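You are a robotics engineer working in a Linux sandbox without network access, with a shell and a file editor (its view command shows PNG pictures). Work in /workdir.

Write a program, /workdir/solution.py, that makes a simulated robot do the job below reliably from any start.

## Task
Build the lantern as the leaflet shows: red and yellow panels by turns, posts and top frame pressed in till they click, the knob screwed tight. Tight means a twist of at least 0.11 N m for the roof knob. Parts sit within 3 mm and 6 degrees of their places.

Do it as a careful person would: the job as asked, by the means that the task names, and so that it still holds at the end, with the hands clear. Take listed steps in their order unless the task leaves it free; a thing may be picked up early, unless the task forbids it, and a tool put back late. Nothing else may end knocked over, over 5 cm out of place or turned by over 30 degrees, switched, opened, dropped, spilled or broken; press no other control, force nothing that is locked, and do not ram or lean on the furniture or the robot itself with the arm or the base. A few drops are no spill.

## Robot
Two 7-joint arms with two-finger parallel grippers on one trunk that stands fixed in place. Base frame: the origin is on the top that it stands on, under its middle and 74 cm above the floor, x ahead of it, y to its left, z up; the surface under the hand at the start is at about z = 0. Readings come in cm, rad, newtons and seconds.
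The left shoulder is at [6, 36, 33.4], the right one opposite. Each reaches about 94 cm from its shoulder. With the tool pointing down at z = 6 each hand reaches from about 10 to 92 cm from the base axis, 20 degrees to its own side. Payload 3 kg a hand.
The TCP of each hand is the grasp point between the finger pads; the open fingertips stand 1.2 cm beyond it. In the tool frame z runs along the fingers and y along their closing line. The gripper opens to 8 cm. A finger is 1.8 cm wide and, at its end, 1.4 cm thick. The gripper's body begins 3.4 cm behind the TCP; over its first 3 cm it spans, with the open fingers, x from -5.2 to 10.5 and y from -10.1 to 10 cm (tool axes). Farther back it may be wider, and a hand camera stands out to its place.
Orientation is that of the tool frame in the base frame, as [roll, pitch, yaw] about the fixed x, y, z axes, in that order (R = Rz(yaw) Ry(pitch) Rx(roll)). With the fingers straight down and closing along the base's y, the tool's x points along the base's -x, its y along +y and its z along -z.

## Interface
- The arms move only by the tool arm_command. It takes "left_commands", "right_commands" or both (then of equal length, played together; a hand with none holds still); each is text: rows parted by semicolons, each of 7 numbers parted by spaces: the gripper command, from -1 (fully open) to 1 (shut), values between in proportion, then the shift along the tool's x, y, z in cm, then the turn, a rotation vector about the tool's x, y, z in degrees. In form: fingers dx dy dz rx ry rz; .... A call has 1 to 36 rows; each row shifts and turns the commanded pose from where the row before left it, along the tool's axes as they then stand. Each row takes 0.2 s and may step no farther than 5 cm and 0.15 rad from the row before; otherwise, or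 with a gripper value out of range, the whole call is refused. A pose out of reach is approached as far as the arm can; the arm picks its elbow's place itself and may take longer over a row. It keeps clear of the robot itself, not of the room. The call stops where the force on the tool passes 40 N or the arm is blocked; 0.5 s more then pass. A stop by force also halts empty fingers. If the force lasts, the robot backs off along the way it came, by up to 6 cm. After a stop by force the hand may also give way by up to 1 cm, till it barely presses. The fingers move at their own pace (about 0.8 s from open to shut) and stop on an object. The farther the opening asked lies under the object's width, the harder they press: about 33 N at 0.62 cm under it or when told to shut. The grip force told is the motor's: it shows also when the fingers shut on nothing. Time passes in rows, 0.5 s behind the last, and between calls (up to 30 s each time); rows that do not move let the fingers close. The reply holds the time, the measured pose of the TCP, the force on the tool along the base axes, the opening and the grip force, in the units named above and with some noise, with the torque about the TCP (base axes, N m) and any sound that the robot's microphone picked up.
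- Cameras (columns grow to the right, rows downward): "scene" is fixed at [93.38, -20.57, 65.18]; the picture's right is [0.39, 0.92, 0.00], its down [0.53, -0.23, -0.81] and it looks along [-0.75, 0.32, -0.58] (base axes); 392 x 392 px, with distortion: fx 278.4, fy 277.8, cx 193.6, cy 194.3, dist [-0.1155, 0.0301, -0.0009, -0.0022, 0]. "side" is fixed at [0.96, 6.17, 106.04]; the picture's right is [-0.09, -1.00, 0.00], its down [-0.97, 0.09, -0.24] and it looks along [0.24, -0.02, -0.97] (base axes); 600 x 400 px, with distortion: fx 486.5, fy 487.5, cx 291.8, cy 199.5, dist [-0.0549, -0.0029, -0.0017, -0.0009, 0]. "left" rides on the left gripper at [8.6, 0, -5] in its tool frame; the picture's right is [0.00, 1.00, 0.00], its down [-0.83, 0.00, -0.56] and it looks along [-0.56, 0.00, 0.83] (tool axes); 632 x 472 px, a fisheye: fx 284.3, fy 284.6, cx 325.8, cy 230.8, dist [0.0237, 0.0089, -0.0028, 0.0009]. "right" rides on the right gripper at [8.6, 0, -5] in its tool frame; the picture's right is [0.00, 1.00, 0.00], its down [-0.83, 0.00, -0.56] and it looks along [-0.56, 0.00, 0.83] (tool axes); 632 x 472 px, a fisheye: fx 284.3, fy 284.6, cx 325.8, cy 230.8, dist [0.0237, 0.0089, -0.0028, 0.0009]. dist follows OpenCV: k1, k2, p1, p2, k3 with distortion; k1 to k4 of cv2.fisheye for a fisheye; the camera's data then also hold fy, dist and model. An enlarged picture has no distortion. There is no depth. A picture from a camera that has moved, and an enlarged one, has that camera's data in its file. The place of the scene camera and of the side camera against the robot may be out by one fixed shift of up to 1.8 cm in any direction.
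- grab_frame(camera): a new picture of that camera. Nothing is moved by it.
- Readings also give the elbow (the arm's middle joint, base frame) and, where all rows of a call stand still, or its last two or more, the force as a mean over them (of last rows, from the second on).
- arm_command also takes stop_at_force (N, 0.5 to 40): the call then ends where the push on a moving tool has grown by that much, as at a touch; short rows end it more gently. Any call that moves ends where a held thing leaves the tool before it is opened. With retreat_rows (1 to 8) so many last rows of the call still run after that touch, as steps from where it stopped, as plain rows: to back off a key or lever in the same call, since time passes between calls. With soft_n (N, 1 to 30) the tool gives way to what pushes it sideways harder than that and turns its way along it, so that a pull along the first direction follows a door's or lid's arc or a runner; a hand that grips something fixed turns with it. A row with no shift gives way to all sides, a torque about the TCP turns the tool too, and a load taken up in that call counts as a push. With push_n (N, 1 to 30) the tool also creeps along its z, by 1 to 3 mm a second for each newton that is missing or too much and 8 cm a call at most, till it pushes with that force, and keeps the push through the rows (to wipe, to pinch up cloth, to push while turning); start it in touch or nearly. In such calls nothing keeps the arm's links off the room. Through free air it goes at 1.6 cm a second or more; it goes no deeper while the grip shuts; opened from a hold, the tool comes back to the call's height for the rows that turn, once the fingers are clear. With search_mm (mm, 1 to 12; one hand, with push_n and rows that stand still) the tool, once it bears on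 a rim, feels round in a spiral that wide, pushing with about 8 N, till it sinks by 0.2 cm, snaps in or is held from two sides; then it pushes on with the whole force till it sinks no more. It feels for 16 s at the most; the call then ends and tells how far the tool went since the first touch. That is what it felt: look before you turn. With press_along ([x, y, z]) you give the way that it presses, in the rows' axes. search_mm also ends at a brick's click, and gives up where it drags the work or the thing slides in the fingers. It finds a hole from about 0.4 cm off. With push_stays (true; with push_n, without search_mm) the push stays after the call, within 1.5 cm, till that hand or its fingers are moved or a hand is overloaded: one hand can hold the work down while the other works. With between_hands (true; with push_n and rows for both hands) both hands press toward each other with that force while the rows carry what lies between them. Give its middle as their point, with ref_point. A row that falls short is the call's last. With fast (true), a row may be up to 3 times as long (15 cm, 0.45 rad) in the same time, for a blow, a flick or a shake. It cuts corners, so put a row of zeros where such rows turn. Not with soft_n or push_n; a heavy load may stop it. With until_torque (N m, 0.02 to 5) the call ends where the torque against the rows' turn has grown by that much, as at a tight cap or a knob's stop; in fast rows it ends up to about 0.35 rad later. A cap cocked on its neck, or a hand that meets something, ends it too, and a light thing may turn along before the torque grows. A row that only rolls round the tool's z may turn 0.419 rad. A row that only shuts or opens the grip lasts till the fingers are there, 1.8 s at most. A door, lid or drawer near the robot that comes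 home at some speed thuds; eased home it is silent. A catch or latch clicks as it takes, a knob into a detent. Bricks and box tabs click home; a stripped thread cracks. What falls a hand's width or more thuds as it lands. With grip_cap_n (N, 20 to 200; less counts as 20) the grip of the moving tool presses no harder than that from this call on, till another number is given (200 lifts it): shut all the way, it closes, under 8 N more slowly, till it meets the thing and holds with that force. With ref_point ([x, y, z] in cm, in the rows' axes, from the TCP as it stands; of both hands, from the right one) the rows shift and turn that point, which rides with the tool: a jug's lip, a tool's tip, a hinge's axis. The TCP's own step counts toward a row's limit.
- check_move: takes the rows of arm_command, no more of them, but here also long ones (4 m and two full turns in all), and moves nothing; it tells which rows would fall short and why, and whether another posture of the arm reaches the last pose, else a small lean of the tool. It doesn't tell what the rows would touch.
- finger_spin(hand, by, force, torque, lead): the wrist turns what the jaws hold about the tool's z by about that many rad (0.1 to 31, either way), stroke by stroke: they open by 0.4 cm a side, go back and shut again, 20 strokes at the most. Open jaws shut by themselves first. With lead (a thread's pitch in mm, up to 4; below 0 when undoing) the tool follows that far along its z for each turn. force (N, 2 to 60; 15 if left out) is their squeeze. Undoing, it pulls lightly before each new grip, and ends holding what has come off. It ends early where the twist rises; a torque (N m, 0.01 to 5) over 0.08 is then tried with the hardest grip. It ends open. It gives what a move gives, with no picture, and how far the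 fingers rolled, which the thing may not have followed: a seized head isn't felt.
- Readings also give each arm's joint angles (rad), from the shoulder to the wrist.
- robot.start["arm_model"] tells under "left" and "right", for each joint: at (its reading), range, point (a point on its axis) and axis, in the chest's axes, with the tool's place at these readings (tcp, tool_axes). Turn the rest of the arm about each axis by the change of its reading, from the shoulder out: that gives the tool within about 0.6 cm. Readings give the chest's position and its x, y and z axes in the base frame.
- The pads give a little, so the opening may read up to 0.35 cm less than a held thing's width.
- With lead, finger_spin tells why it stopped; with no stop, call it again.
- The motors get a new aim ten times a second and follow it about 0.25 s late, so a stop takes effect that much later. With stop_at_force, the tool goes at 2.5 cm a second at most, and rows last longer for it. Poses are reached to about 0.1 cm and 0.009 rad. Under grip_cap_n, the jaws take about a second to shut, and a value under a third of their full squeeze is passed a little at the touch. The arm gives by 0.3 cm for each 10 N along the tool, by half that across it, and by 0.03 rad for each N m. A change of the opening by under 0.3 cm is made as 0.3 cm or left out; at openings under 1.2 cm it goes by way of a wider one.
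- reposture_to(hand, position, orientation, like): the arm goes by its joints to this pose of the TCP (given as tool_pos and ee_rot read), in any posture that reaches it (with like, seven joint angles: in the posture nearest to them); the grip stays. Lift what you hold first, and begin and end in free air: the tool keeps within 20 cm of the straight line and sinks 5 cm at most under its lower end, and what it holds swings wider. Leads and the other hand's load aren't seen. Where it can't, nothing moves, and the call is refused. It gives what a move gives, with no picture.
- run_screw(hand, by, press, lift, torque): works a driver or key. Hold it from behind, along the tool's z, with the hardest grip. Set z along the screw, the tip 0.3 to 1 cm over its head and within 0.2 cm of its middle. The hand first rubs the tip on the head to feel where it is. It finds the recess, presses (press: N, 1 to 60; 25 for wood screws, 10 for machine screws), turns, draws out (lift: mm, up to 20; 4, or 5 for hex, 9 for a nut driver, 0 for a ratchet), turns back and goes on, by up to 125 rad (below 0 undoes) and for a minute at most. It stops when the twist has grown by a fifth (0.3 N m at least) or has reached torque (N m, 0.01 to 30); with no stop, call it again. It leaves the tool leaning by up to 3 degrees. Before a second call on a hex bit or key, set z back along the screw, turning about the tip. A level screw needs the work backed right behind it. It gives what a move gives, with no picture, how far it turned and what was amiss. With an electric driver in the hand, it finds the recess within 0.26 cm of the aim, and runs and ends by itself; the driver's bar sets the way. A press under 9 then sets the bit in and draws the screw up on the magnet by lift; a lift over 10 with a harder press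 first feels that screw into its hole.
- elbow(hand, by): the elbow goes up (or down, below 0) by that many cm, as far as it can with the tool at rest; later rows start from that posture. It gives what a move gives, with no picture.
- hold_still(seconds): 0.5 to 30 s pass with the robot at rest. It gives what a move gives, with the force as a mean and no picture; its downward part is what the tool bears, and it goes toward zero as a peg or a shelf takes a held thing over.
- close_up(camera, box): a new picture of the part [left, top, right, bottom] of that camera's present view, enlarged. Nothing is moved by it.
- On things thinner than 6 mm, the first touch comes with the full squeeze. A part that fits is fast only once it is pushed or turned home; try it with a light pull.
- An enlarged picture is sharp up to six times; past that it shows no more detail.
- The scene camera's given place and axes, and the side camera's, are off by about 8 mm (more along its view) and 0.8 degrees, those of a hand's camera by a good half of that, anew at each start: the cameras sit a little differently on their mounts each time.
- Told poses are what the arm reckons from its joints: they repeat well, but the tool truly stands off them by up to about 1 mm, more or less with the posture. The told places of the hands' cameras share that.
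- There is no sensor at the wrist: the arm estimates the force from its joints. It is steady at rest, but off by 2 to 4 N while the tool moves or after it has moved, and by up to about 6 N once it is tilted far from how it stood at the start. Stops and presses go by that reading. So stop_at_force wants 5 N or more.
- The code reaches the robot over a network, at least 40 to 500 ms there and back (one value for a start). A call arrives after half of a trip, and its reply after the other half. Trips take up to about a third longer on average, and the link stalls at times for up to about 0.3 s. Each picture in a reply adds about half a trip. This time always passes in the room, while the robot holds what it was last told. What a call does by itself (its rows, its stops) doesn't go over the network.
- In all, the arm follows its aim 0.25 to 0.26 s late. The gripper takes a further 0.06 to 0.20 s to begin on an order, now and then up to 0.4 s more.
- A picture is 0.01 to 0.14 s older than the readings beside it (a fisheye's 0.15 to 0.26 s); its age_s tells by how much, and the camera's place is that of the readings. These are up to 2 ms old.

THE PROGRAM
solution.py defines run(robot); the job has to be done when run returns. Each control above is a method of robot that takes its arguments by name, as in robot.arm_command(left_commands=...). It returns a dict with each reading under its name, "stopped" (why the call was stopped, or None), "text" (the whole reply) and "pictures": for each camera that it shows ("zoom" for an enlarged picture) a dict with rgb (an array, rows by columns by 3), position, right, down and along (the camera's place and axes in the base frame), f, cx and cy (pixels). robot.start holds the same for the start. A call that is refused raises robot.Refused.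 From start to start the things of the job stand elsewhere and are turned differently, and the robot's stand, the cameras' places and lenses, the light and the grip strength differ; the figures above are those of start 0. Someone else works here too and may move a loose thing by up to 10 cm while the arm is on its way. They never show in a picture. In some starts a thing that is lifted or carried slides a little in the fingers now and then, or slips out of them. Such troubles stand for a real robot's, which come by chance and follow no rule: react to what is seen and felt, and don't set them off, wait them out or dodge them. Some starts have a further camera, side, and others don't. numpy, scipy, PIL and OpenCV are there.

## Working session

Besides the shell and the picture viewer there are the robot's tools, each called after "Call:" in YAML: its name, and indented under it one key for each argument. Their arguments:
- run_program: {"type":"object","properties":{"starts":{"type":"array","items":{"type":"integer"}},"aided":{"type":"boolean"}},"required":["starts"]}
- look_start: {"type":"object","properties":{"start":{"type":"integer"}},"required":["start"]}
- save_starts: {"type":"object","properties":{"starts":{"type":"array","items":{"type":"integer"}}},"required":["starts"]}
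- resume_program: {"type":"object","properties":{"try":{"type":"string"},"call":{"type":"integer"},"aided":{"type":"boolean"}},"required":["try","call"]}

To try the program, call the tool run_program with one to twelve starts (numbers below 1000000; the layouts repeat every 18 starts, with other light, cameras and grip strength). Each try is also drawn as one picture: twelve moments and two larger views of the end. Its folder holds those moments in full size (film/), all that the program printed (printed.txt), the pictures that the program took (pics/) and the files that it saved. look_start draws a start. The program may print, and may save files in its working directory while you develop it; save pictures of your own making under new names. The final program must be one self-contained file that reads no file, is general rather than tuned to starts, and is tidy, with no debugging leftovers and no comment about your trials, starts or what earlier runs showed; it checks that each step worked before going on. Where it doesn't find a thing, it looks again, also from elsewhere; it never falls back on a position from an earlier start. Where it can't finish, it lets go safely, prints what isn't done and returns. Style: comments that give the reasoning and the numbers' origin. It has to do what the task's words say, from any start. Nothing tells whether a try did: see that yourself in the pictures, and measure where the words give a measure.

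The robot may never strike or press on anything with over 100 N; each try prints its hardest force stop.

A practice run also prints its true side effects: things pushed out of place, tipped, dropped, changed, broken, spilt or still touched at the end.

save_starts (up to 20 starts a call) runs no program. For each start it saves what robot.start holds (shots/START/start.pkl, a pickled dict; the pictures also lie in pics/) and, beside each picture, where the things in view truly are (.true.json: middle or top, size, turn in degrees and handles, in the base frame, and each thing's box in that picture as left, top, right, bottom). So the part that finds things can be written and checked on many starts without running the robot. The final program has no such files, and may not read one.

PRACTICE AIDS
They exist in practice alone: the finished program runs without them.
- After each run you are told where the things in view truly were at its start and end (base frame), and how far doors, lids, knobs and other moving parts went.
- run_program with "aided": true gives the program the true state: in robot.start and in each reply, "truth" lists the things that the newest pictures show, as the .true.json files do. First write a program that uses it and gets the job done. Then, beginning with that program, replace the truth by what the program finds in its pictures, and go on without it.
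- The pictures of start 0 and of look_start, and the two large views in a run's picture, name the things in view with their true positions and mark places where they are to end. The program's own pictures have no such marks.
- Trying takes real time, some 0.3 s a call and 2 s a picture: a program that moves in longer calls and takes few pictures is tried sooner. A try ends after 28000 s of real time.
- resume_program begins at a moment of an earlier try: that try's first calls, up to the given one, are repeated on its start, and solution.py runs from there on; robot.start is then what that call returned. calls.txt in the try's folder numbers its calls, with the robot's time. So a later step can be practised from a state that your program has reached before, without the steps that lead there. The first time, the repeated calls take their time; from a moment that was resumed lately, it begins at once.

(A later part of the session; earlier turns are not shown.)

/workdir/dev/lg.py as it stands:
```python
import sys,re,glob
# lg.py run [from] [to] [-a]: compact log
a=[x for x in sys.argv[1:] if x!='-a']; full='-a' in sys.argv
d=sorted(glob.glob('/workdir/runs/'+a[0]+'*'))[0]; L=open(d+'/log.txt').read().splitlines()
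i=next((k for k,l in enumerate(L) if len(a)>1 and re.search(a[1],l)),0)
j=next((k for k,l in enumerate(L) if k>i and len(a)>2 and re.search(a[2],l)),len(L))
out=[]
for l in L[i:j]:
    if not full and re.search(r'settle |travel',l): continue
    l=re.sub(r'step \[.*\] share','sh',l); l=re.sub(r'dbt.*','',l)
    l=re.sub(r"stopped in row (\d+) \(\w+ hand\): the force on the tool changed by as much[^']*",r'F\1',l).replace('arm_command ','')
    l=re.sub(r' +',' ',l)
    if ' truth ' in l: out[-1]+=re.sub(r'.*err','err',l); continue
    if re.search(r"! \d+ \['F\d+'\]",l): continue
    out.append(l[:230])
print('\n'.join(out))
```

```bash
cd /workdir; python3 dev/lg.py 037_start100 "===== yellow" -a | cut -c1-260 | grep -v "truth\|settle" | head -90
```

```text
 780 ===== yellow panel (40.41 40.52 0.60 T0.0 y90.2) 859.8 call 488
 780 twisted [ 1.55 -0.209 -0.665 2.717 -0.225 0.599 -3.559]
 785 UNTWIST left (41.99 4.32 39.98 t0.1 h168 y-51) [ 0.74 -0.25 -0.016 2.171 -0.005 1.218 -0.155]
 786 WAY 1.2 left (40.41 40.52 9.50 t0.0 h90 y-90) -> (35.46 4.76 10.14 t0.2 h-71 y-86) True 0.3
 789 travel left (45.41 40.54 16.50 t0.0 h90 y-90) [ 0.063 -0.06 -0.04 -0.002 -0.002 0.001] None via z40
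 791 fit#68 yellow panel (40.25 40.56 0.60 T1.4 y90.0) sh 1.00 n50 
 798 gripped yellow panel 0.25 [ 0.058 -0. 0.044]
 803 travel left (39.45 4.97 25.19 t0.2 h-71 y-86) [-0.047 0.056 0.148 -0.001 -0.001 0.002] None via z25
 805 fit#69 yellow panel framed (39.42 5.01 16.10 T0.3 y94.6) sh 1.00 n46 
 807 fit#70 lantern (30.22 4.44 0.05 T0.2 y33.8) sh 0.72 n273 
 822 touch -0.058 [0. 0.] [ 0.053 -0.002] [-1.2 -0.3 0.1]
 832 fit#71 yellow panel (35.37 4.82 1.20 T1.4 y93.6) sh 0.98 n43 
 832 ===== yellow panel (32.01 40.50 0.60 T0.0 y90.2) 916.0 call 521
 838 way? 5.2 right (32.01 40.50 10.20 t10.0 h-90 y90) -> (27.93 -0.25 10.84 t10.1 h-27 y154) False right hand would fall short: row 9 (row 9: the arm would meet the other arm; short by 5.5 cm and 0.0 rad; no clear posture reaches
 839 WAY 5.2 left (32.01 40.50 9.50 t0.0 h90 y-90) -> (27.93 -0.25 10.14 t0.2 h-78 y-26) True 0.3
 844 travel left (37.01 40.51 16.50 t0.0 h90 y-90) [-0.007 0.014 -0.02 -0.002 0.001 -0.002] None via z38
 846 fit#72 yellow panel (31.85 40.54 0.60 T0.1 y90.0) sh 1.00 n50 
 849 ! 533 ["left hand out of reach, approached as far as the arm can: row 1 (row 1: the arm would meet the robot's body; s"]
 852 gripped yellow panel 0.25 [-0.034 -0. 0.02 ]
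 856 REPOSTURE left hand would fall short: row 1, 2, 3, 4, 5, 6 (row 1: the arm would meet the robot's body; short by 12.7 cm and 0.0 rad; another posture of the arm reaches the last pose)
 859 ! 544 ["left hand out of reach, approached as far as the arm can: row 1 (row 1: the arm would meet the robot's body; s"]
 859 UNTWIST left (31.92 40.57 13.35 t0.1 h-101 y-90) [-1.133 -1.185 1.428 3.03 1.382 1.201 -2.58 ]
 864 travel left (26.13 -3.82 25.16 t0.2 h-78 y-26) [ -5.79 -44.39 11.814 0.001 -0.002 1.108] out of reach via z25
 864 SETBACK the left arm didn't get through
 865 ! 550 ["left hand out of reach, approached as far as the arm can: row 1 (row 1: the arm would meet the robot's body; s"]
 867 fit#73 yellow panel framed (31.86 40.54 4.41 T0.1 y91.5) sh 0.89 n41 
 868 ! 553 ["left hand out of reach, approached as far as the arm can: row 1 (row 1: the arm would meet the robot's body; s"]
 870 ! 554 ["left hand out of reach, approached as far as the arm can: row 1 (row 1: the arm would meet the robot's body; s"]
 870 ! 555 ["left hand out of reach, approached as far as the arm can: row 1 (row 1: the arm would meet the robot's body; s"]
 871 ! 556 ["left hand out of reach, approached as far as the arm can: row 1 (row 1: the arm would meet the robot's body; s"]
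 879 touch 1.539 [0. 0.] [0.054 0.073] [-0.8 -0.9 0.4]
 883 touch 1.589 [0. 0.13] [0.024 0.013] [-1.8 -0.3 0.6]
 887 touch -0.011 [ 0. -0.13] [-0.066 0.033] [-2.8 2.2 2.5]
 892 ! 573 ["left hand out of reach, approached as far as the arm can: row 1 (row 1: the arm would meet the robot's body; s"]
 892 ===== yellow panel (31.85 40.54 0.60 T0.1 y90.0) 981.2 call 573
 892 twisted [-1.098 -1.187 1.34 3.032 1.297 1.208 -2.574]
 893 ! 575 ["left hand out of reach, approached as far as the arm can: row 1 (row 1: the arm would meet the robot's body; s"]
 893 UNTWIST left (32.03 40.54 15.01 t0.4 h-104 y-91) [-1.098 -1.185 1.34 3.032 1.297 1.208 -2.574]
 894 twisted [-1.098 -1.185 1.34 3.032 1.297 1.208 -2.574]
 895 ! 578 ["left hand out of reach, approached as far as the arm can: row 1 (row 1: the arm would meet the robot's body; s"]
 895 UNTWIST left (32.03 40.54 15.01 t0.4 h-104 y-91) [-1.098 -1.185 1.34 3.032 1.297 1.208 -2.574]
 895 twisted [-1.098 -1.185 1.34 3.032 1.297 1.208 -2.574]
 896 ! 581 ["left hand out of reach, approached as far as the arm can: row 1 (row 1: the arm would meet the robot's body; s"]
 896 UNTWIST left (32.02 40.54 15.01 t0.4 h-104 y-91) [-1.098 -1.185 1.34 3.032 1.297 1.208 -2.574]
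 896 twisted [-1.098 -1.185 1.34 3.032 1.297 1.208 -2.574]
 897 ! 584 ["left hand out of reach, approached as far as the arm can: row 1 (row 1: the arm would meet the robot's body; s"]
 897 UNTWIST left (32.03 40.54 15.01 t0.4 h-104 y-91) [-1.098 -1.185 1.34 3.032 1.297 1.208 -2.574]
 897 twisted [-1.098 -1.185 1.34 3.032 1.297 1.208 -2.574]
 898 ! 587 ["left hand out of reach, approached as far as the arm can: row 1 (row 1: the arm would meet the robot's body; s"]
 898 UNTWIST left (32.03 40.54 15.01 t0.4 h-104 y-91) [-1.098 -1.185 1.34 3.032 1.297 1.208 -2.574]
 899 twisted [-1.098 -1.185 1.34 3.032 1.297 1.208 -2.574]
 899 ! 590 ["left hand out of reach, approached as far as the arm can: row 1 (row 1: the arm would meet the robot's body; s"]
 899 UNTWIST left (32.03 40.54 15.01 t0.4 h-104 y-91) [-1.098 -1.185 1.34 3.032 1.297 1.208 -2.574]
 900 twisted [-1.098 -1.185 1.34 3.032 1.297 1.208 -2.574]
 901 ! 593 ["left hand out of reach, approached as far as the arm can: row 1 (row 1: the arm would meet the robot's body; s"]
 901 UNTWIST left (32.03 40.54 15.01 t0.4 h-104 y-91) [-1.098 -1.185 1.34 3.032 1.297 1.208 -2.574]
 901 twisted [-1.098 -1.185 1.34 3.032 1.297 1.208 -2.574]
 902 ! 596 ["left hand out of reach, approached as far as the arm can: row 1 (row 1: the arm would meet the robot's body; s"]
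 902 UNTWIST left (32.03 40.54 15.01 t0.4 h-104 y-91) [-1.098 -1.185 1.34 3.032 1.297 1.208 -2.574]
 902 twisted [-1.098 -1.185 1.34 3.032 1.297 1.208 -2.574]
 903 ! 599 ["left hand out of reach, approached as far as the arm can: row 1 (row 1: the arm would meet the robot's body; s"]
 903 UNTWIST left (32.03 40.54 15.01 t0.4 h-104 y-91) [-1.098 -1.185 1.34 3.032 1.297 1.208 -2.574]
 903 twisted [-1.098 -1.185 1.34 3.032 1.297 1.208 -2.574]
 904 ! 602 ["left hand out of reach, approached as far as the arm can: row 1 (row 1: the arm would meet the robot's body; s"]
 904 UNTWIST left (32.03 40.54 15.01 t0.4 h-104 y-91) [-1.098 -1.185 1.34 3.032 1.297 1.208 -2.574]
 905 twisted [-1.098 -1.185 1.34 3.032 1.297 1.208 -2.574]
 906 ! 605 ["left hand out of reach, approached as far as the arm can: row 1 (row 1: the arm would meet the robot's body; s"]
 906 UNTWIST left (32.03 40.54 15.01 t0.4 h-104 y-91) [-1.098 -1.185 1.34 3.032 1.297 1.208 -2.574]
 906 twisted [-1.098 -1.185 1.34 3.032 1.297 1.208 -2.574]
 907 ! 608 ["left hand out of reach, approached as far as the arm can: row 1 (row 1: the arm would meet the robot's body; s"]
 907 UNTWIST left (32.03 40.54 15.01 t0.4 h-104 y-91) [-1.098 -1.185 1.34 3.032 1.297 1.208 -2.574]
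 907 SETBACK no place to look from
 907 ===== yellow panel (31.85 40.54 0.60 T0.1 y90.0) 1001.2 call 609
 907 twisted [-1.098 -1.185 1.34 3.032 1.297 1.208 -2.574]
 908 ! 611 ["left hand out of reach, approached as far as the arm can: row 1 (row 1: the arm would meet the robot's body; s"]
 908 UNTWIST left (32.03 40.54 15.01 t0.4 h-104 y-91) [-1.098 -1.185 1.34 3.032 1.297 1.208 -2.574]
 909 twisted [-1.098 -1.185 1.34 3.032 1.297 1.208 -2.574]
 909 ! 614 ["left hand out of reach, approached as far as the arm can: row 1 (row 1: the arm would meet the robot's body; s"]
 909 UNTWIST left (32.03 40.54 15.01 t0.4 h-104 y-91) [-1.098 -1.185 1.34 3.032 1.297 1.208 -2.574]
 910 twisted [-1.098 -1.185 1.34 3.032 1.297 1.208 -2.574]
 910 ! 617 ["left hand out of reach, approached as far as the arm can: row 1 (row 1: the arm would meet the robot's body; s"]
 910 UNTWIST left (32.03 40.54 15.01 t0.4 h-104 y-91) [-1.098 -1.185 1.34 3.032 1.297 1.208 -2.574]
 911 twisted [-1.098 -1.185 1.34 3.032 1.297 1.208 -2.574]
 912 ! 620 ["left hand out of reach, approached as far as the arm can: row 1 (row 1: the arm would meet the robot's body; s"]
 912 UNTWIST left (32.03 40.54 15.01 t0.4 h-104 y-91) [-1.098 -1.185 1.34 3.032 1.297 1.208 -2.574]
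 912 twisted [-1.098 -1.185 1.34 3.032 1.297 1.208 -2.574]
 913 ! 623 ["left hand out of reach, approached as far as the arm can: row 1 (row 1: the arm would meet the robot's body; s"]
 913 UNTWIST left (32.03 40.54 15.01 t0.4 h-104 y-91) [-1.098 -1.185 1.34 3.032 1.297 1.208 -2.574]
 913 twisted [-1.098 -1.185 1.34 3.032 1.297 1.208 -2.574]
 914 ! 626 ["left hand out of reach, approached as far as the arm can: row 1 (row 1: the arm would meet the robot's body; s"]
```

View /workdir/runs/037_start100/film.png

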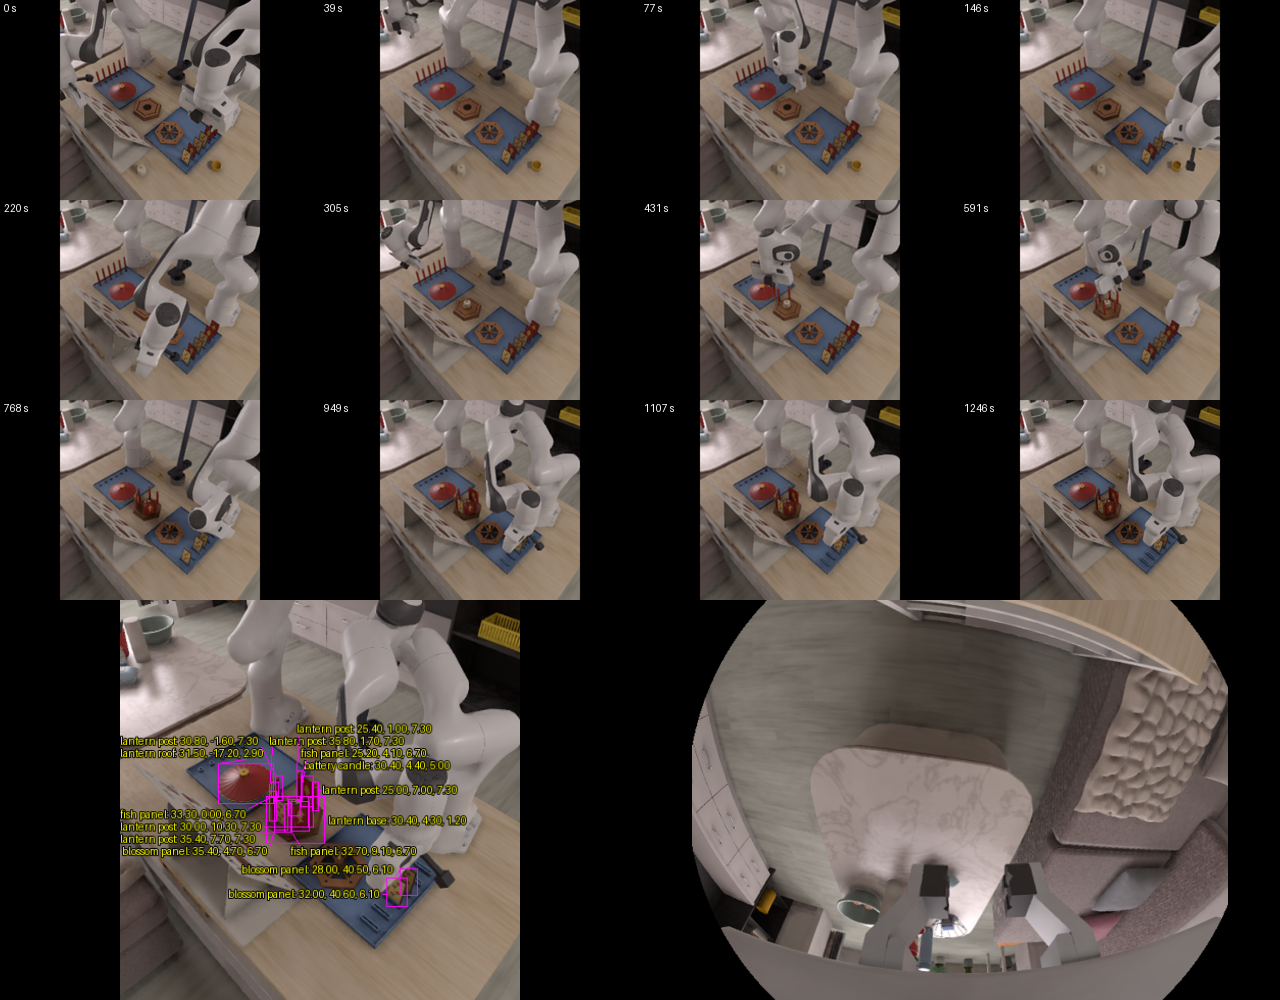

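```bash
cd /workdir; python3 dev/lg.py 037_start107 "===== red" -a | cut -c1-230 | grep -v "truth\|settle" | awk '!/fit#.*framed/ || n++<0' | head -190
```

```text
 662 ===== red panel (36.21 30.58 0.60 T0.0 y90.3) 595.6 call 502
 664 twisted [-0.26 -0.789 1.159 2.585 0.422 1.126 1.695]
 668 UNTWIST right (42.02 -9.17 40.00 t0.2 h-162 y46) [ 0.63 -0.344 0.01 2.26 0.002 1.222 -0.164]
 668 WAY 2.9 right (36.21 30.58 9.50 t0.0 h-90 y90) -> (30.16 -0.83 10.13 t0.0 h-2 y155) True 0.3
 672 travel right (31.22 30.55 16.50 t0.0 h-90 y90) [ 0.055 -0.052 0.04 0.002 -0.004 -0.001] None via z40
 673 fit#55 red panel (36.12 30.55 0.60 T1.7 y90.4) sh 1.00 n50 
 678 gripped red panel 0.23 [-0.002 0. -0.024]
 685 travel right (31.83 2.81 25.11 t0.0 h-2 y155) [-0.001 -0.045 -0.073 0.005 0.003 0.003] None via z25
 689 fit#57 lantern (28.05 -5.51 0.00 T0.1 y35.5) sh 0.87 n721 
 702 touch -0.013 [0. 0.] [-0.055 0.038] [-2. 0.7 0.2]
 707 fit#58 red panel (30.21 -0.78 1.20 T1.4 y155.6) sh 0.70 n42 
 707 ===== red panel (23.62 30.50 0.60 T0.0 y90.3) 640.6 call 533
 711 WAY 11.2 right (23.62 30.50 10.20 t10.0 h0 y-180) -> (36.07 30.55 10.20 t10.0 h-180 y0) False 4.4
 713 travel right (24.23 30.51 17.17 t10.0 h0 y-180) [-0.135 -0.034 -0.087 -0.004 0.002 0.002] None via z29
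 715 fit#59 red panel (23.65 30.45 0.58 T0.8 y90.4) sh 0.85 n28 
 718 gripped red panel 4.38 [ 0.039 -0. -0.006]
 720 ! 544 ['stopped in row 4 (right hand): the held thing left the tool; the commanded pose is now the measured one']
 720 travel right (36.11 30.55 25.20 t10.0 h-180 y0) [11.523 1.34 3.538 0.02 -0.002 3.138] stopped in row 4 (right hand): the held thing left the tool; the commanded pose is now the measured one via z26
 720 SETBACK the red panel slipped out
 720 ===== red panel (19.08 29.22 0.15 t90.0 h-180 y45) 655.6 call 544
 722 twisted [ 0.157 0.475 1.035 1.888 -0.267 1.086 -1.868]
 724 UNTWIST right (42.03 18.11 39.98 t0.2 h42 y64) [ 0.941 0.293 0.049 1.504 -0.014 1.349 -0.129]
 726 travel right (27.14 24.84 19.30 t15.0 h-60 y120) [-0.091 -0.048 0.034 -0.002 0.001 0.002] None via z40
 728 seek red panel (15.14 21.84 0.75 t90.0 h-138 y87) 0.886
 736 travel right (14.51 16.59 27.94 t15.0 h-120 y60) [ 0. 0.053 0.036 -0.002 0.003 -0.007] None via z28
 738 seek red panel (17.85 21.37 0.60 T0.0 y164.3) 0.69
 742 identify red panel (24.97 29.17 2.45 t86.1 h41 y-180) 0.986 0.95 #61
 743 in the way yellow panel (40.41 30.60 0.60 T0.0 y90.3)
 748 WAY 9.7 left (40.41 30.60 10.20 t20.0 h0 y-180) -> (36.07 30.55 10.20 t20.0 h0 y-180) False 4.4
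 753 travel left (41.63 30.61 17.09 t20.0 h0 y-180) [ 0. -0.02 -0.046 0.003 -0.004 -0.004] None via z38
 755 fit#62 yellow panel (40.25 30.52 0.56 T1.8 y90.5) sh 1.00 n50 
 761 gripped yellow panel 4.38 [-0.007 -0. -0.037]
 777 touch -0.111 [0. 0.] [-0.035 -0.015] [0.6 1.7 1.4]
 780 ===== red panel (24.97 29.17 2.45 t86.1 h41 y-180) 731.6 call 594
 785 travel left (20.77 11.59 15.97 t45.0 h-90 y-90) [-0.007 0.016 -0.022 -0.007 0.001 -0.001] None via z26
 787 seek red panel (24.69 29.62 0.75 t90.0 h40 y-95) 0.909
 800 travel right (25.00 25.72 19.77 t15.0 h-0 y180) [ 0.094 0.143 -0.114 -0.003 0.001 -0.001] None via z38
 802 seek red panel (24.57 29.81 0.75 t90.0 h41 y-94) 0.794
 806 identify red panel (24.78 29.04 2.31 t86.0 h40 y6) 0.841 0.962 #69
 809 twisted [ 0.38 0.384 0.752 1.859 -0.024 1.11 -2.021]
 812 UNTWIST right (42.01 18.11 40.01 t0.2 h-108 y64) [ 0.922 0.288 0.073 1.511 -0.019 1.34 -0.127]
 813 in the way red panel (19.42 30.48 0.60 T0.0 y90.3)
 816 in the way yellow panel (27.82 30.53 0.60 T0.0 y90.3)
 821 WAY 32.0 left (27.82 30.53 9.50 t80.0 h-90 y-90) -> (46.00 54.40 2.20 t10.0 h90 y-90) False 0.3
 826 travel left (32.84 26.06 14.86 t80.0 h-90 y-90) [ 0.012 -0.102 0.082 -0.003 -0.004 -0.004] None via z38
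 828 fit#70 yellow panel (27.53 30.34 0.60 T1.4 y90.6) sh 1.00 n50 
 833 gripped yellow panel 0.23 [-0.049 -0. -0.024]
 838 travel left (46.00 54.44 17.17 t10.0 h90 y-90) [ 0.08 -0.046 0.048 0.001 -0.002 -0.001] None via z26
 848 travel right (57.75 30.47 31.05 t65.0 h-60 y-60) [ 0.222 -0.173 -0.022 -0.004 -0.006 -0. ] None via z38
 864 touch 0.057 [0. 0.] [-0.009 0.057] [ 2.6 -0.1 -0.6]
 868 ===== red panel (24.78 29.04 2.31 t86.0 h40 y6) 831.0 call 652
 871 travel left (20.57 11.46 15.83 t45.0 h-90 y-90) [-0.056 0.05 -0.043 -0.009 0.001 0.001] None via z26
 873 seek red panel (24.56 30.01 0.75 t90.0 h44 y-91) 0.909
 876 twisted [-0.199 -0.178 1.159 2.372 -0.29 1.496 -0.552]
 879 UNTWIST left (42.03 11.40 40.04 t0.1 h120 y-43) [ 0.588 -0.384 0.009 2.297 0.003 1.227 -0.164]
 882 travel left (30.95 26.01 28.02 t15.0 h-0 y180) [ 0.02 -0.064 0.002 0.002 -0.002 -0.001] None via z40
 883 seek red panel (24.35 29.65 0.75 t90.0 h42 y-93) 0.816
 887 identify red panel (24.80 29.03 2.32 t86.0 h40 y-175) 0.926 0.958 #82
 894 in the way red panel (19.42 30.48 0.60 T0.0 y90.3)
 898 travel left (33.47 30.45 20.07 t45.0 h-0 y0) [ 0.229 0.057 0.167 -0.005 -0.005 0.002] None via z38
 900 fit#83 red panel (19.09 30.42 0.60 T1.8 y90.4) sh 1.00 n50 
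 907 way? 17.5 right (18.76 30.42 10.90 t18.2 h0 y-180) -> (27.49 30.34 10.90 t20.0 h1 y-179) False right hand would fall short: row 10, 11, 12, 13 (row 10: the arm would meet the other arm; short by 1.2 cm and 0.0 rad; another po
 909 WAY 18.8 right (18.74 30.42 11.60 t23.2 h0 y-180) -> (27.49 30.34 11.60 t25.0 h1 y-179) False 4.4
 917 travel right (20.14 30.43 18.45 t23.2 h0 y-180) [ 0.063 -0.019 0.144 0.003 -0.002 0.001] None via z38
 919 fit#84 red panel (19.13 30.43 0.59 T2.0 y90.5) sh 1.00 n50 
 925 gripped red panel 4.38 [ 0.018 -0. 0.031]
 930 travel right (27.49 30.34 26.63 t25.0 h1 y-179) [ 0.05 -0.027 -0.056 0.001 0.001 -0.006] None via z27
 941 touch -0.024 [0. 0.] [0.076 0.005] [-1.6 0.9 -1.1]
 944 ===== red panel (27.49 30.34 0.60 T0.0 y90.6) 915.2 call 707
 946 twisted [ 0.033 0.752 1.21 1.761 -0.298 1.272 -1.84 ]
 947 UNTWIST right (32.09 17.96 40.06 t25.4 h1 y-179) [ 0.021 0.641 1.316 1.529 -0.188 1.559 -1.819]
 947 WAY 2.7 right (27.49 30.34 9.50 t0.0 h-89 y91) -> (31.06 -9.75 10.10 t0.1 h-141 y-144) True 0.3
 948 twisted [ 0.021 0.641 1.316 1.529 -0.188 1.559 -1.819]
 950 UNTWIST right (41.99 18.00 40.04 t0.0 h-26 y64) [ 0.96 0.286 0.026 1.511 -0.009 1.344 -0.131]
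 952 travel right (32.49 30.39 16.50 t0.0 h-89 y91) [-0.047 -0.007 -0.012 0.002 0. 0.003] None via z40
 954 fit#86 red panel (27.72 30.37 0.60 T0.3 y90.7) sh 1.00 n50 
 960 gripped red panel 0.23 [ 0.013 -0. 0.055]
 968 travel right (33.37 -13.02 25.16 t0.1 h-141 y-144) [-0.115 -0.097 -0.085 0.001 0.005 -0.003] None via z26
 971 fit#88 lantern (28.03 -5.51 0.02 T0.1 y35.6) sh 0.84 n352 
 988 touch -0.026 [0. 0.] [ 0.056 -0.007] [-1.9 1. 1.3]
 994 fit#89 red panel (31.08 -9.69 1.16 T4.6 y-144.4) sh 0.84 n37 
 994 LEANS
1009 fit#90 red panel (30.93 -9.80 1.27 T0.4 y-144.1) sh 0.62 n37 
1009 ===== red panel (24.80 29.03 2.32 t86.0 h40 y-175) 984.2 call 758
1014 travel right (20.65 20.44 21.04 t15.0 h-90 y90) [ 0.041 0.001 -0.14 -0.001 0.002 0.001] None via z26
1016 seek red panel (25.16 29.96 0.75 t90.0 h39 y-96) 0.909
1019 twisted [ 0.321 0.197 0.792 2.162 -0.019 0.607 -0.469]
1022 UNTWIST right (41.98 18.02 40.00 t0.2 h154 y64) [ 0.956 0.286 0.031 1.515 -0.012 1.342 -0.133]
1024 travel right (25.24 26.07 19.68 t15.0 h-0 y180) [ 0.071 -0.021 -0.177 -0.002 -0.003 0.003] None via z40
1026 seek red panel (15.86 22.23 0.75 t90.0 h-140 y85) 0.787
1029 identify red panel (15.73 21.23 1.62 t94.3 h-139 y177) 0.818 0.956 #92
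1036 way? 22.4 left (24.07 28.36 2.45 t7.3 h3 y41) -> (40.30 30.52 11.56 t80.0 h1 y-179) False left hand would fall short: row 4, 5, 6, 7 (row 4: the arm would meet the robot's body; short by 5.1 cm and 0.0 rad; another posture of
1039 way? 23.3 left (23.54 27.90 2.42 t11.6 h18 y41) -> (40.32 30.52 10.86 t75.0 h1 y-179) False left hand would fall short: row 5, 6, 7 (row 5: the arm would meet the robot's body; short by 7.5 cm and 0.0 rad; another posture of 
1040 way? 24.1 left (24.07 28.36 2.45 t4.6 h-40 y41) -> (40.30 30.52 11.56 t85.0 h1 y-179) False left hand would fall short: row 4, 5, 6, 7 (row 4: the arm would meet the robot's body; short by 6.4 cm and 0.0 rad; another posture 
1041 way? 25.2 left (23.54 27.90 2.39 t7.3 h3 y41) -> (40.30 30.52 10.86 t80.0 h1 y-179) False left hand would fall short: row 4, 5, 6, 7 (row 4: the arm would meet the robot's body; short by 5.5 cm and 0.0 rad; another posture of
1042 in the way yellow panel (32.02 30.55 0.60 T0.0 y90.3)
1045 WAY 10.8 right (32.02 30.55 9.50 t0.0 h-90 y90) -> (27.71 30.37 9.50 t0.0 h-89 y91) False 0.3
1049 travel right (37.01 30.58 16.50 t0.0 h-90 y90) [-0.195 -0.037 -0.03 -0. 0.001 -0.001] None via z38
1050 fit#93 yellow panel (31.92 30.48 0.60 T1.9 y90.8) sh 1.00 n50 
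1055 gripped yellow panel 0.23 [ 0.038 0. -0.013]
1057 ! 800 ['right hand out of reach, approached as far as the arm can: row 5 (row 5: the arm would meet the other arm; sho']
1060 ! 803 ['right hand out of reach, approached as far as the arm can: row 1 (row 1: the arm would meet the other arm; sho']
1061 ! 804 ['right hand out of reach, approached as far as the arm can: row 1 (row 1: the arm would meet the other arm; sho']
1062 ! 805 ['right hand out of reach, approached as far as the arm can: row 1 (row 1: the arm would meet the other arm; sho']
1063 ! 806 ['right hand out of reach, approached as far as the arm can: row 1 (row 1: the arm would meet the other arm; sho']
1064 ! 807 ['right hand out of reach, approached as far as the arm can: row 1 (row 1: the arm would meet the other arm; sho']
1065 ! 808 ['right hand out of reach, approached as far as the arm can: row 1 (row 1: the arm would meet the other arm; sho']
1065 touch 14.855 [0. 0.] [3.396 0.031] [-1.5 -0.5 -0.7]
1066 ! 809 ['right hand out of reach, approached as far as the arm can: row 2 (row 2: the arm would meet the other arm; sho']
1075 travel left (43.14 50.94 34.98 t65.0 h60 y60) [ 0.041 -0.036 -0.05 0.003 0.004 -0.003] None via z38
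1081 ! 821 ['right hand out of reach, approached as far as the arm can: row 1 (row 1: the arm would meet the other arm; sho']
1082 ! 822 ['right hand out of reach, approached as far as the arm can: row 1 (row 1: the arm would meet the other arm; sho']
1083 ! 823 ['right hand out of reach, approached as far as the arm can: row 1 (row 1: the arm would meet the other arm; sho']
1084 ! 824 ['right hand out of reach, approached as far as the arm can: row 1 (row 1: the arm would meet the other arm; sho']
1085 ! 825 ['right hand out of reach, approached as far as the arm can: row 1 (row 1: the arm would meet the other arm; sho']
1086 ! 826 ['right hand out of reach, approached as far as the arm can: row 1 (row 1: the arm would meet the other arm; sho']
1086 touch 14.92 [0. 0.] [3.411 0.091] [-0.9 -0.9 -0.9]
1087 ! 827 ['right hand out of reach, approached as far as the arm can: row 2 (row 2: the arm would meet the other arm; sho']
1091 ! 830 ['right hand out of reach, approached as far as the arm can: row 1 (row 1: the arm would meet the other arm; sho']
1092 ! 831 ['right hand out of reach, approached as far as the arm can: row 1 (row 1: the arm would meet the other arm; sho']
1092 ! 832 ['right hand out of reach, approached as far as the arm can: row 1 (row 1: the arm would meet the other arm; sho']
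1093 ! 833 ['right hand out of reach, approached as far as the arm can: row 1 (row 1: the arm would meet the other arm; sho']
1094 ! 834 ['right hand out of reach, approached as far as the arm can: row 1 (row 1: the arm would meet the other arm; sho']
1095 ! 835 ['right hand out of reach, approached as far as the arm can: row 1 (row 1: the arm would meet the other arm; sho']
1095 touch 15.01 [0.15 0. ] [ 3.393 -0.076] [-0.6 -0.3 -1.4]
1095 ! 836 ['right hand out of reach, approached as far as the arm can: row 2 (row 2: the arm would meet the other arm; sho']
1103 travel left (43.10 50.96 35.01 t65.0 h60 y60) [ 0.112 0.058 0.227 -0. -0.004 0.004] None via z38
1111 ! 848 ['right hand out of reach, approached as far as the arm can: row 1 (row 1: the arm would meet the other arm; sho']
1112 ! 849 ['right hand out of reach, approached as far as the arm can: row 1 (row 1: the arm would meet the other arm; sho']
1113 ! 850 ['right hand out of reach, approached as far as the arm can: row 1 (row 1: the arm would meet the other arm; sho']
1114 ! 851 ['right hand out of reach, approached as far as the arm can: row 1 (row 1: the arm would meet the other arm; sho']
1115 ! 852 ['right hand out of reach, approached as far as the arm can: row 1 (row 1: the arm would meet the other arm; sho']
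1117 ! 853 ['right hand out of reach, approached as far as the arm can: row 1 (row 1: the arm would meet the other arm; sho']
1117 touch 15.019 [-0.15 0. ] [3.408 0.234] [-1.3 0.9 -1.4]
1117 SETBACK the yellow panel doesn't go in
1132 touch -0.054 [0. 0.] [0.002 0.02 ] [ 0.8 1.1 -1.1]
1137 ===== red panel (15.73 21.23 1.62 t94.3 h-139 y177) 1104.5 call 865
1137 twisted [ 0.6 0.869 0.815 1.489 -0.719 1.079 -0.002]
1140 UNTWIST right (42.06 18.14 40.04 t0.2 h36 y64) [ 0.956 0.295 0.033 1.501 -0.009 1.351 -0.134]
1142 travel right (19.93 19.77 21.12 t15.0 h-90 y90) [-0.078 -0.041 0.065 -0.001 0.005 0.002] None via z40
1144 seek red panel (25.16 30.09 0.75 t90.0 h40 y-95) 0.898
1150 travel right (25.68 26.32 19.75 t15.0 h-0 y180) [ 0.009 -0.055 -0.046 -0.002 -0.001 0.002] None via z26
1151 seek red panel (25.16 30.10 0.75 t90.0 h40 y-95) 0.779
1155 identify red panel (24.97 29.14 2.43 t85.9 h41 y1) 0.892 0.961 #106
1160 way? 38.6 left (24.21 28.50 3.68 t6.5 h-89 y41) -> (33.40 50.08 1.46 t0.0 h-170 y-60) False left hand would fall short: row 4, 5, 6 (row 4: joint 2, 4 at its end (1 is at the shoulder); short by 9.5 cm and 0.0 rad; another po
1162 in the way yellow panel (31.92 30.48 0.60 T1.9 y90.8)
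1169 travel right (31.68 30.51 25.91 t0.0 h-0 y180) [-0.013 0.106 0.495 0.006 0. -0.002] None via z38
1170 fit#107 yellow panel (31.89 30.42 0.59 T2.0 y90.7) sh 1.00 n50 
1171 twisted [ 0.688 0.702 0.703 1.417 -0.466 1.196 -1.698]
1173 UNTWIST right (42.01 18.00 40.02 t0.3 h-74 y64) [ 0.918 0.286 0.075 1.515 -0.017 1.339 -0.126]
1175 WAY 15.5 right (31.59 30.41 9.49 t2.0 h-177 y-89) -> (27.71 30.37 9.50 t0.0 h90 y-89) False 0.3
1179 travel right (36.47 30.46 16.49 t2.0 h-177 y-89) [-0.073 0.134 0.065 0.006 0.003 -0.003] None via z40
1181 fit#108 yellow panel (31.92 30.42 0.59 T2.2 y90.7) sh 1.00 n50 
1187 gripped yellow panel 0.23 [-0.039 -0. 0.005]
1189 ! 909 ['right hand out of reach, approached as far as the arm can: row 5 (row 5: the arm would meet the other arm; sho']
1192 ! 912 ['right hand out of reach, approached as far as the arm can: row 1 (row 1: the arm would meet the other arm; sho']
1193 ! 913 ['right hand out of reach, approached as far as the arm can: row 1 (row 1: the arm would meet the other arm; sho']
1194 ! 914 ['right hand out of reach, approached as far as the arm can: row 1 (row 1: the arm would meet the other arm; sho']
1195 ! 915 ['right hand out of reach, approached as far as the arm can: row 1 (row 1: the arm would meet the other arm; sho']
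1196 ! 916 ['right hand out of reach, approached as far as the arm can: row 1 (row 1: the arm would meet the other arm; sho']
1204 touch -0.149 [0. 0.] [-0.041 0.009] [ 0.2 1.2 -0.2]
1208 ===== red panel (24.97 29.14 2.43 t85.9 h41 y1) 1194.3 call 922
1210 twisted [ 0.103 0.471 1.127 1.95 -0.492 1.03 -3.29 ]
1215 UNTWIST right (42.02 18.06 40.04 t0.2 h4 y64) [ 0.948 0.29 0.04 1.508 -0.009 1.347 -0.136]
1217 travel right (20.83 20.55 21.12 t15.0 h-90 y90) [-0.06 -0.066 0.124 -0. 0.002 0.005] None via z40
1219 seek red panel (15.90 22.16 0.75 t90.0 h-139 y86) 0.909
1226 travel right (25.36 26.09 19.70 t15.0 h-0 y180) [ 0.121 -0.117 0.099 0.003 0.003 0. ] None via z26
1227 seek red panel (23.97 29.31 0.75 t90.0 h42 y-93) 0.774
1231 identify red panel (24.95 29.13 2.43 t86.0 h41 y-177) 0.937 0.959 #111
1234 in the way yellow panel (27.71 30.37 0.60 T0.0 y90.7)
1237 WAY 22.2 right (27.71 30.37 9.50 t0.0 h91 y-89) -> (31.86 30.42 9.49 t0.0 h91 y-89) False 0.3
1241 travel right (32.71 30.43 16.50 t0.0 h91 y-89) [-0.057 -0.085 -0.134 0. -0.002 0.003] None via z26
1243 fit#112 yellow panel (27.70 30.43 0.60 T0.1 y91.3) sh 1.00 n50 
1248 gripped yellow panel 0.23 [-0.019 0. -0.005]
1249 ! 954 ['right hand out of reach, approached as far as the arm can: row 3 (row 3: the arm would meet the other arm; sho']
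1261 touch -0.001 [0. 0.] [ 0.024 -0.021] [-0.5 0.1 0.1]
1265 ===== red panel (24.95 29.13 2.43 t86.0 h41 y-177) 1257.0 call 965
1265 twisted [ 0.592 0.89 0.829 1.463 -0.698 1.107 -3.183]
1271 UNTWIST right (42.02 18.07 39.95 t0.3 h154 y64) [ 0.918 0.29 0.079 1.511 -0.028 1.34 -0.12 ]
1273 travel right (20.82 20.54 21.14 t15.0 h-90 y90) [ 0.116 -0.014 -0.124 -0.003 -0.006 -0.006] None via z40
1275 seek red panel (15.89 22.14 0.75 t90.0 h-140 y85) 0.909
1282 travel right (25.59 26.20 19.75 t15.0 h-0 y180) [ 0.015 0.036 -0.04 0.002 0.002 -0. ] None via z26
1284 seek red panel (25.11 30.05 0.75 t90.0 h40 y-95) 0.783
1288 identify red panel (25.00 29.12 2.46 t84.1 h40 y177) 0.872 0.947 #115
1290 in the way yellow panel (31.86 30.42 0.59 T0.0 y90.7)
1292 WAY 28.2 right (31.86 30.42 9.49 t0.0 h91 y-89) -> (27.70 30.43 9.50 t0.0 h91 y-89) False 0.3
1294 travel right (36.86 30.48 16.49 t0.0 h91 y-89) [-0.097 0.038 0.07 -0. 0.001 -0.001] None via z26
1296 fit#116 yellow panel (31.93 30.41 0.59 T0.1 y91.3) sh 1.00 n50 
1300 gripped yellow panel 0.23 [ 0.006 -0. -0.021]
1301 ! 996 ['right hand out of reach, approached as far as the arm can: row 5 (row 5: the arm would meet the other arm; sho']
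```

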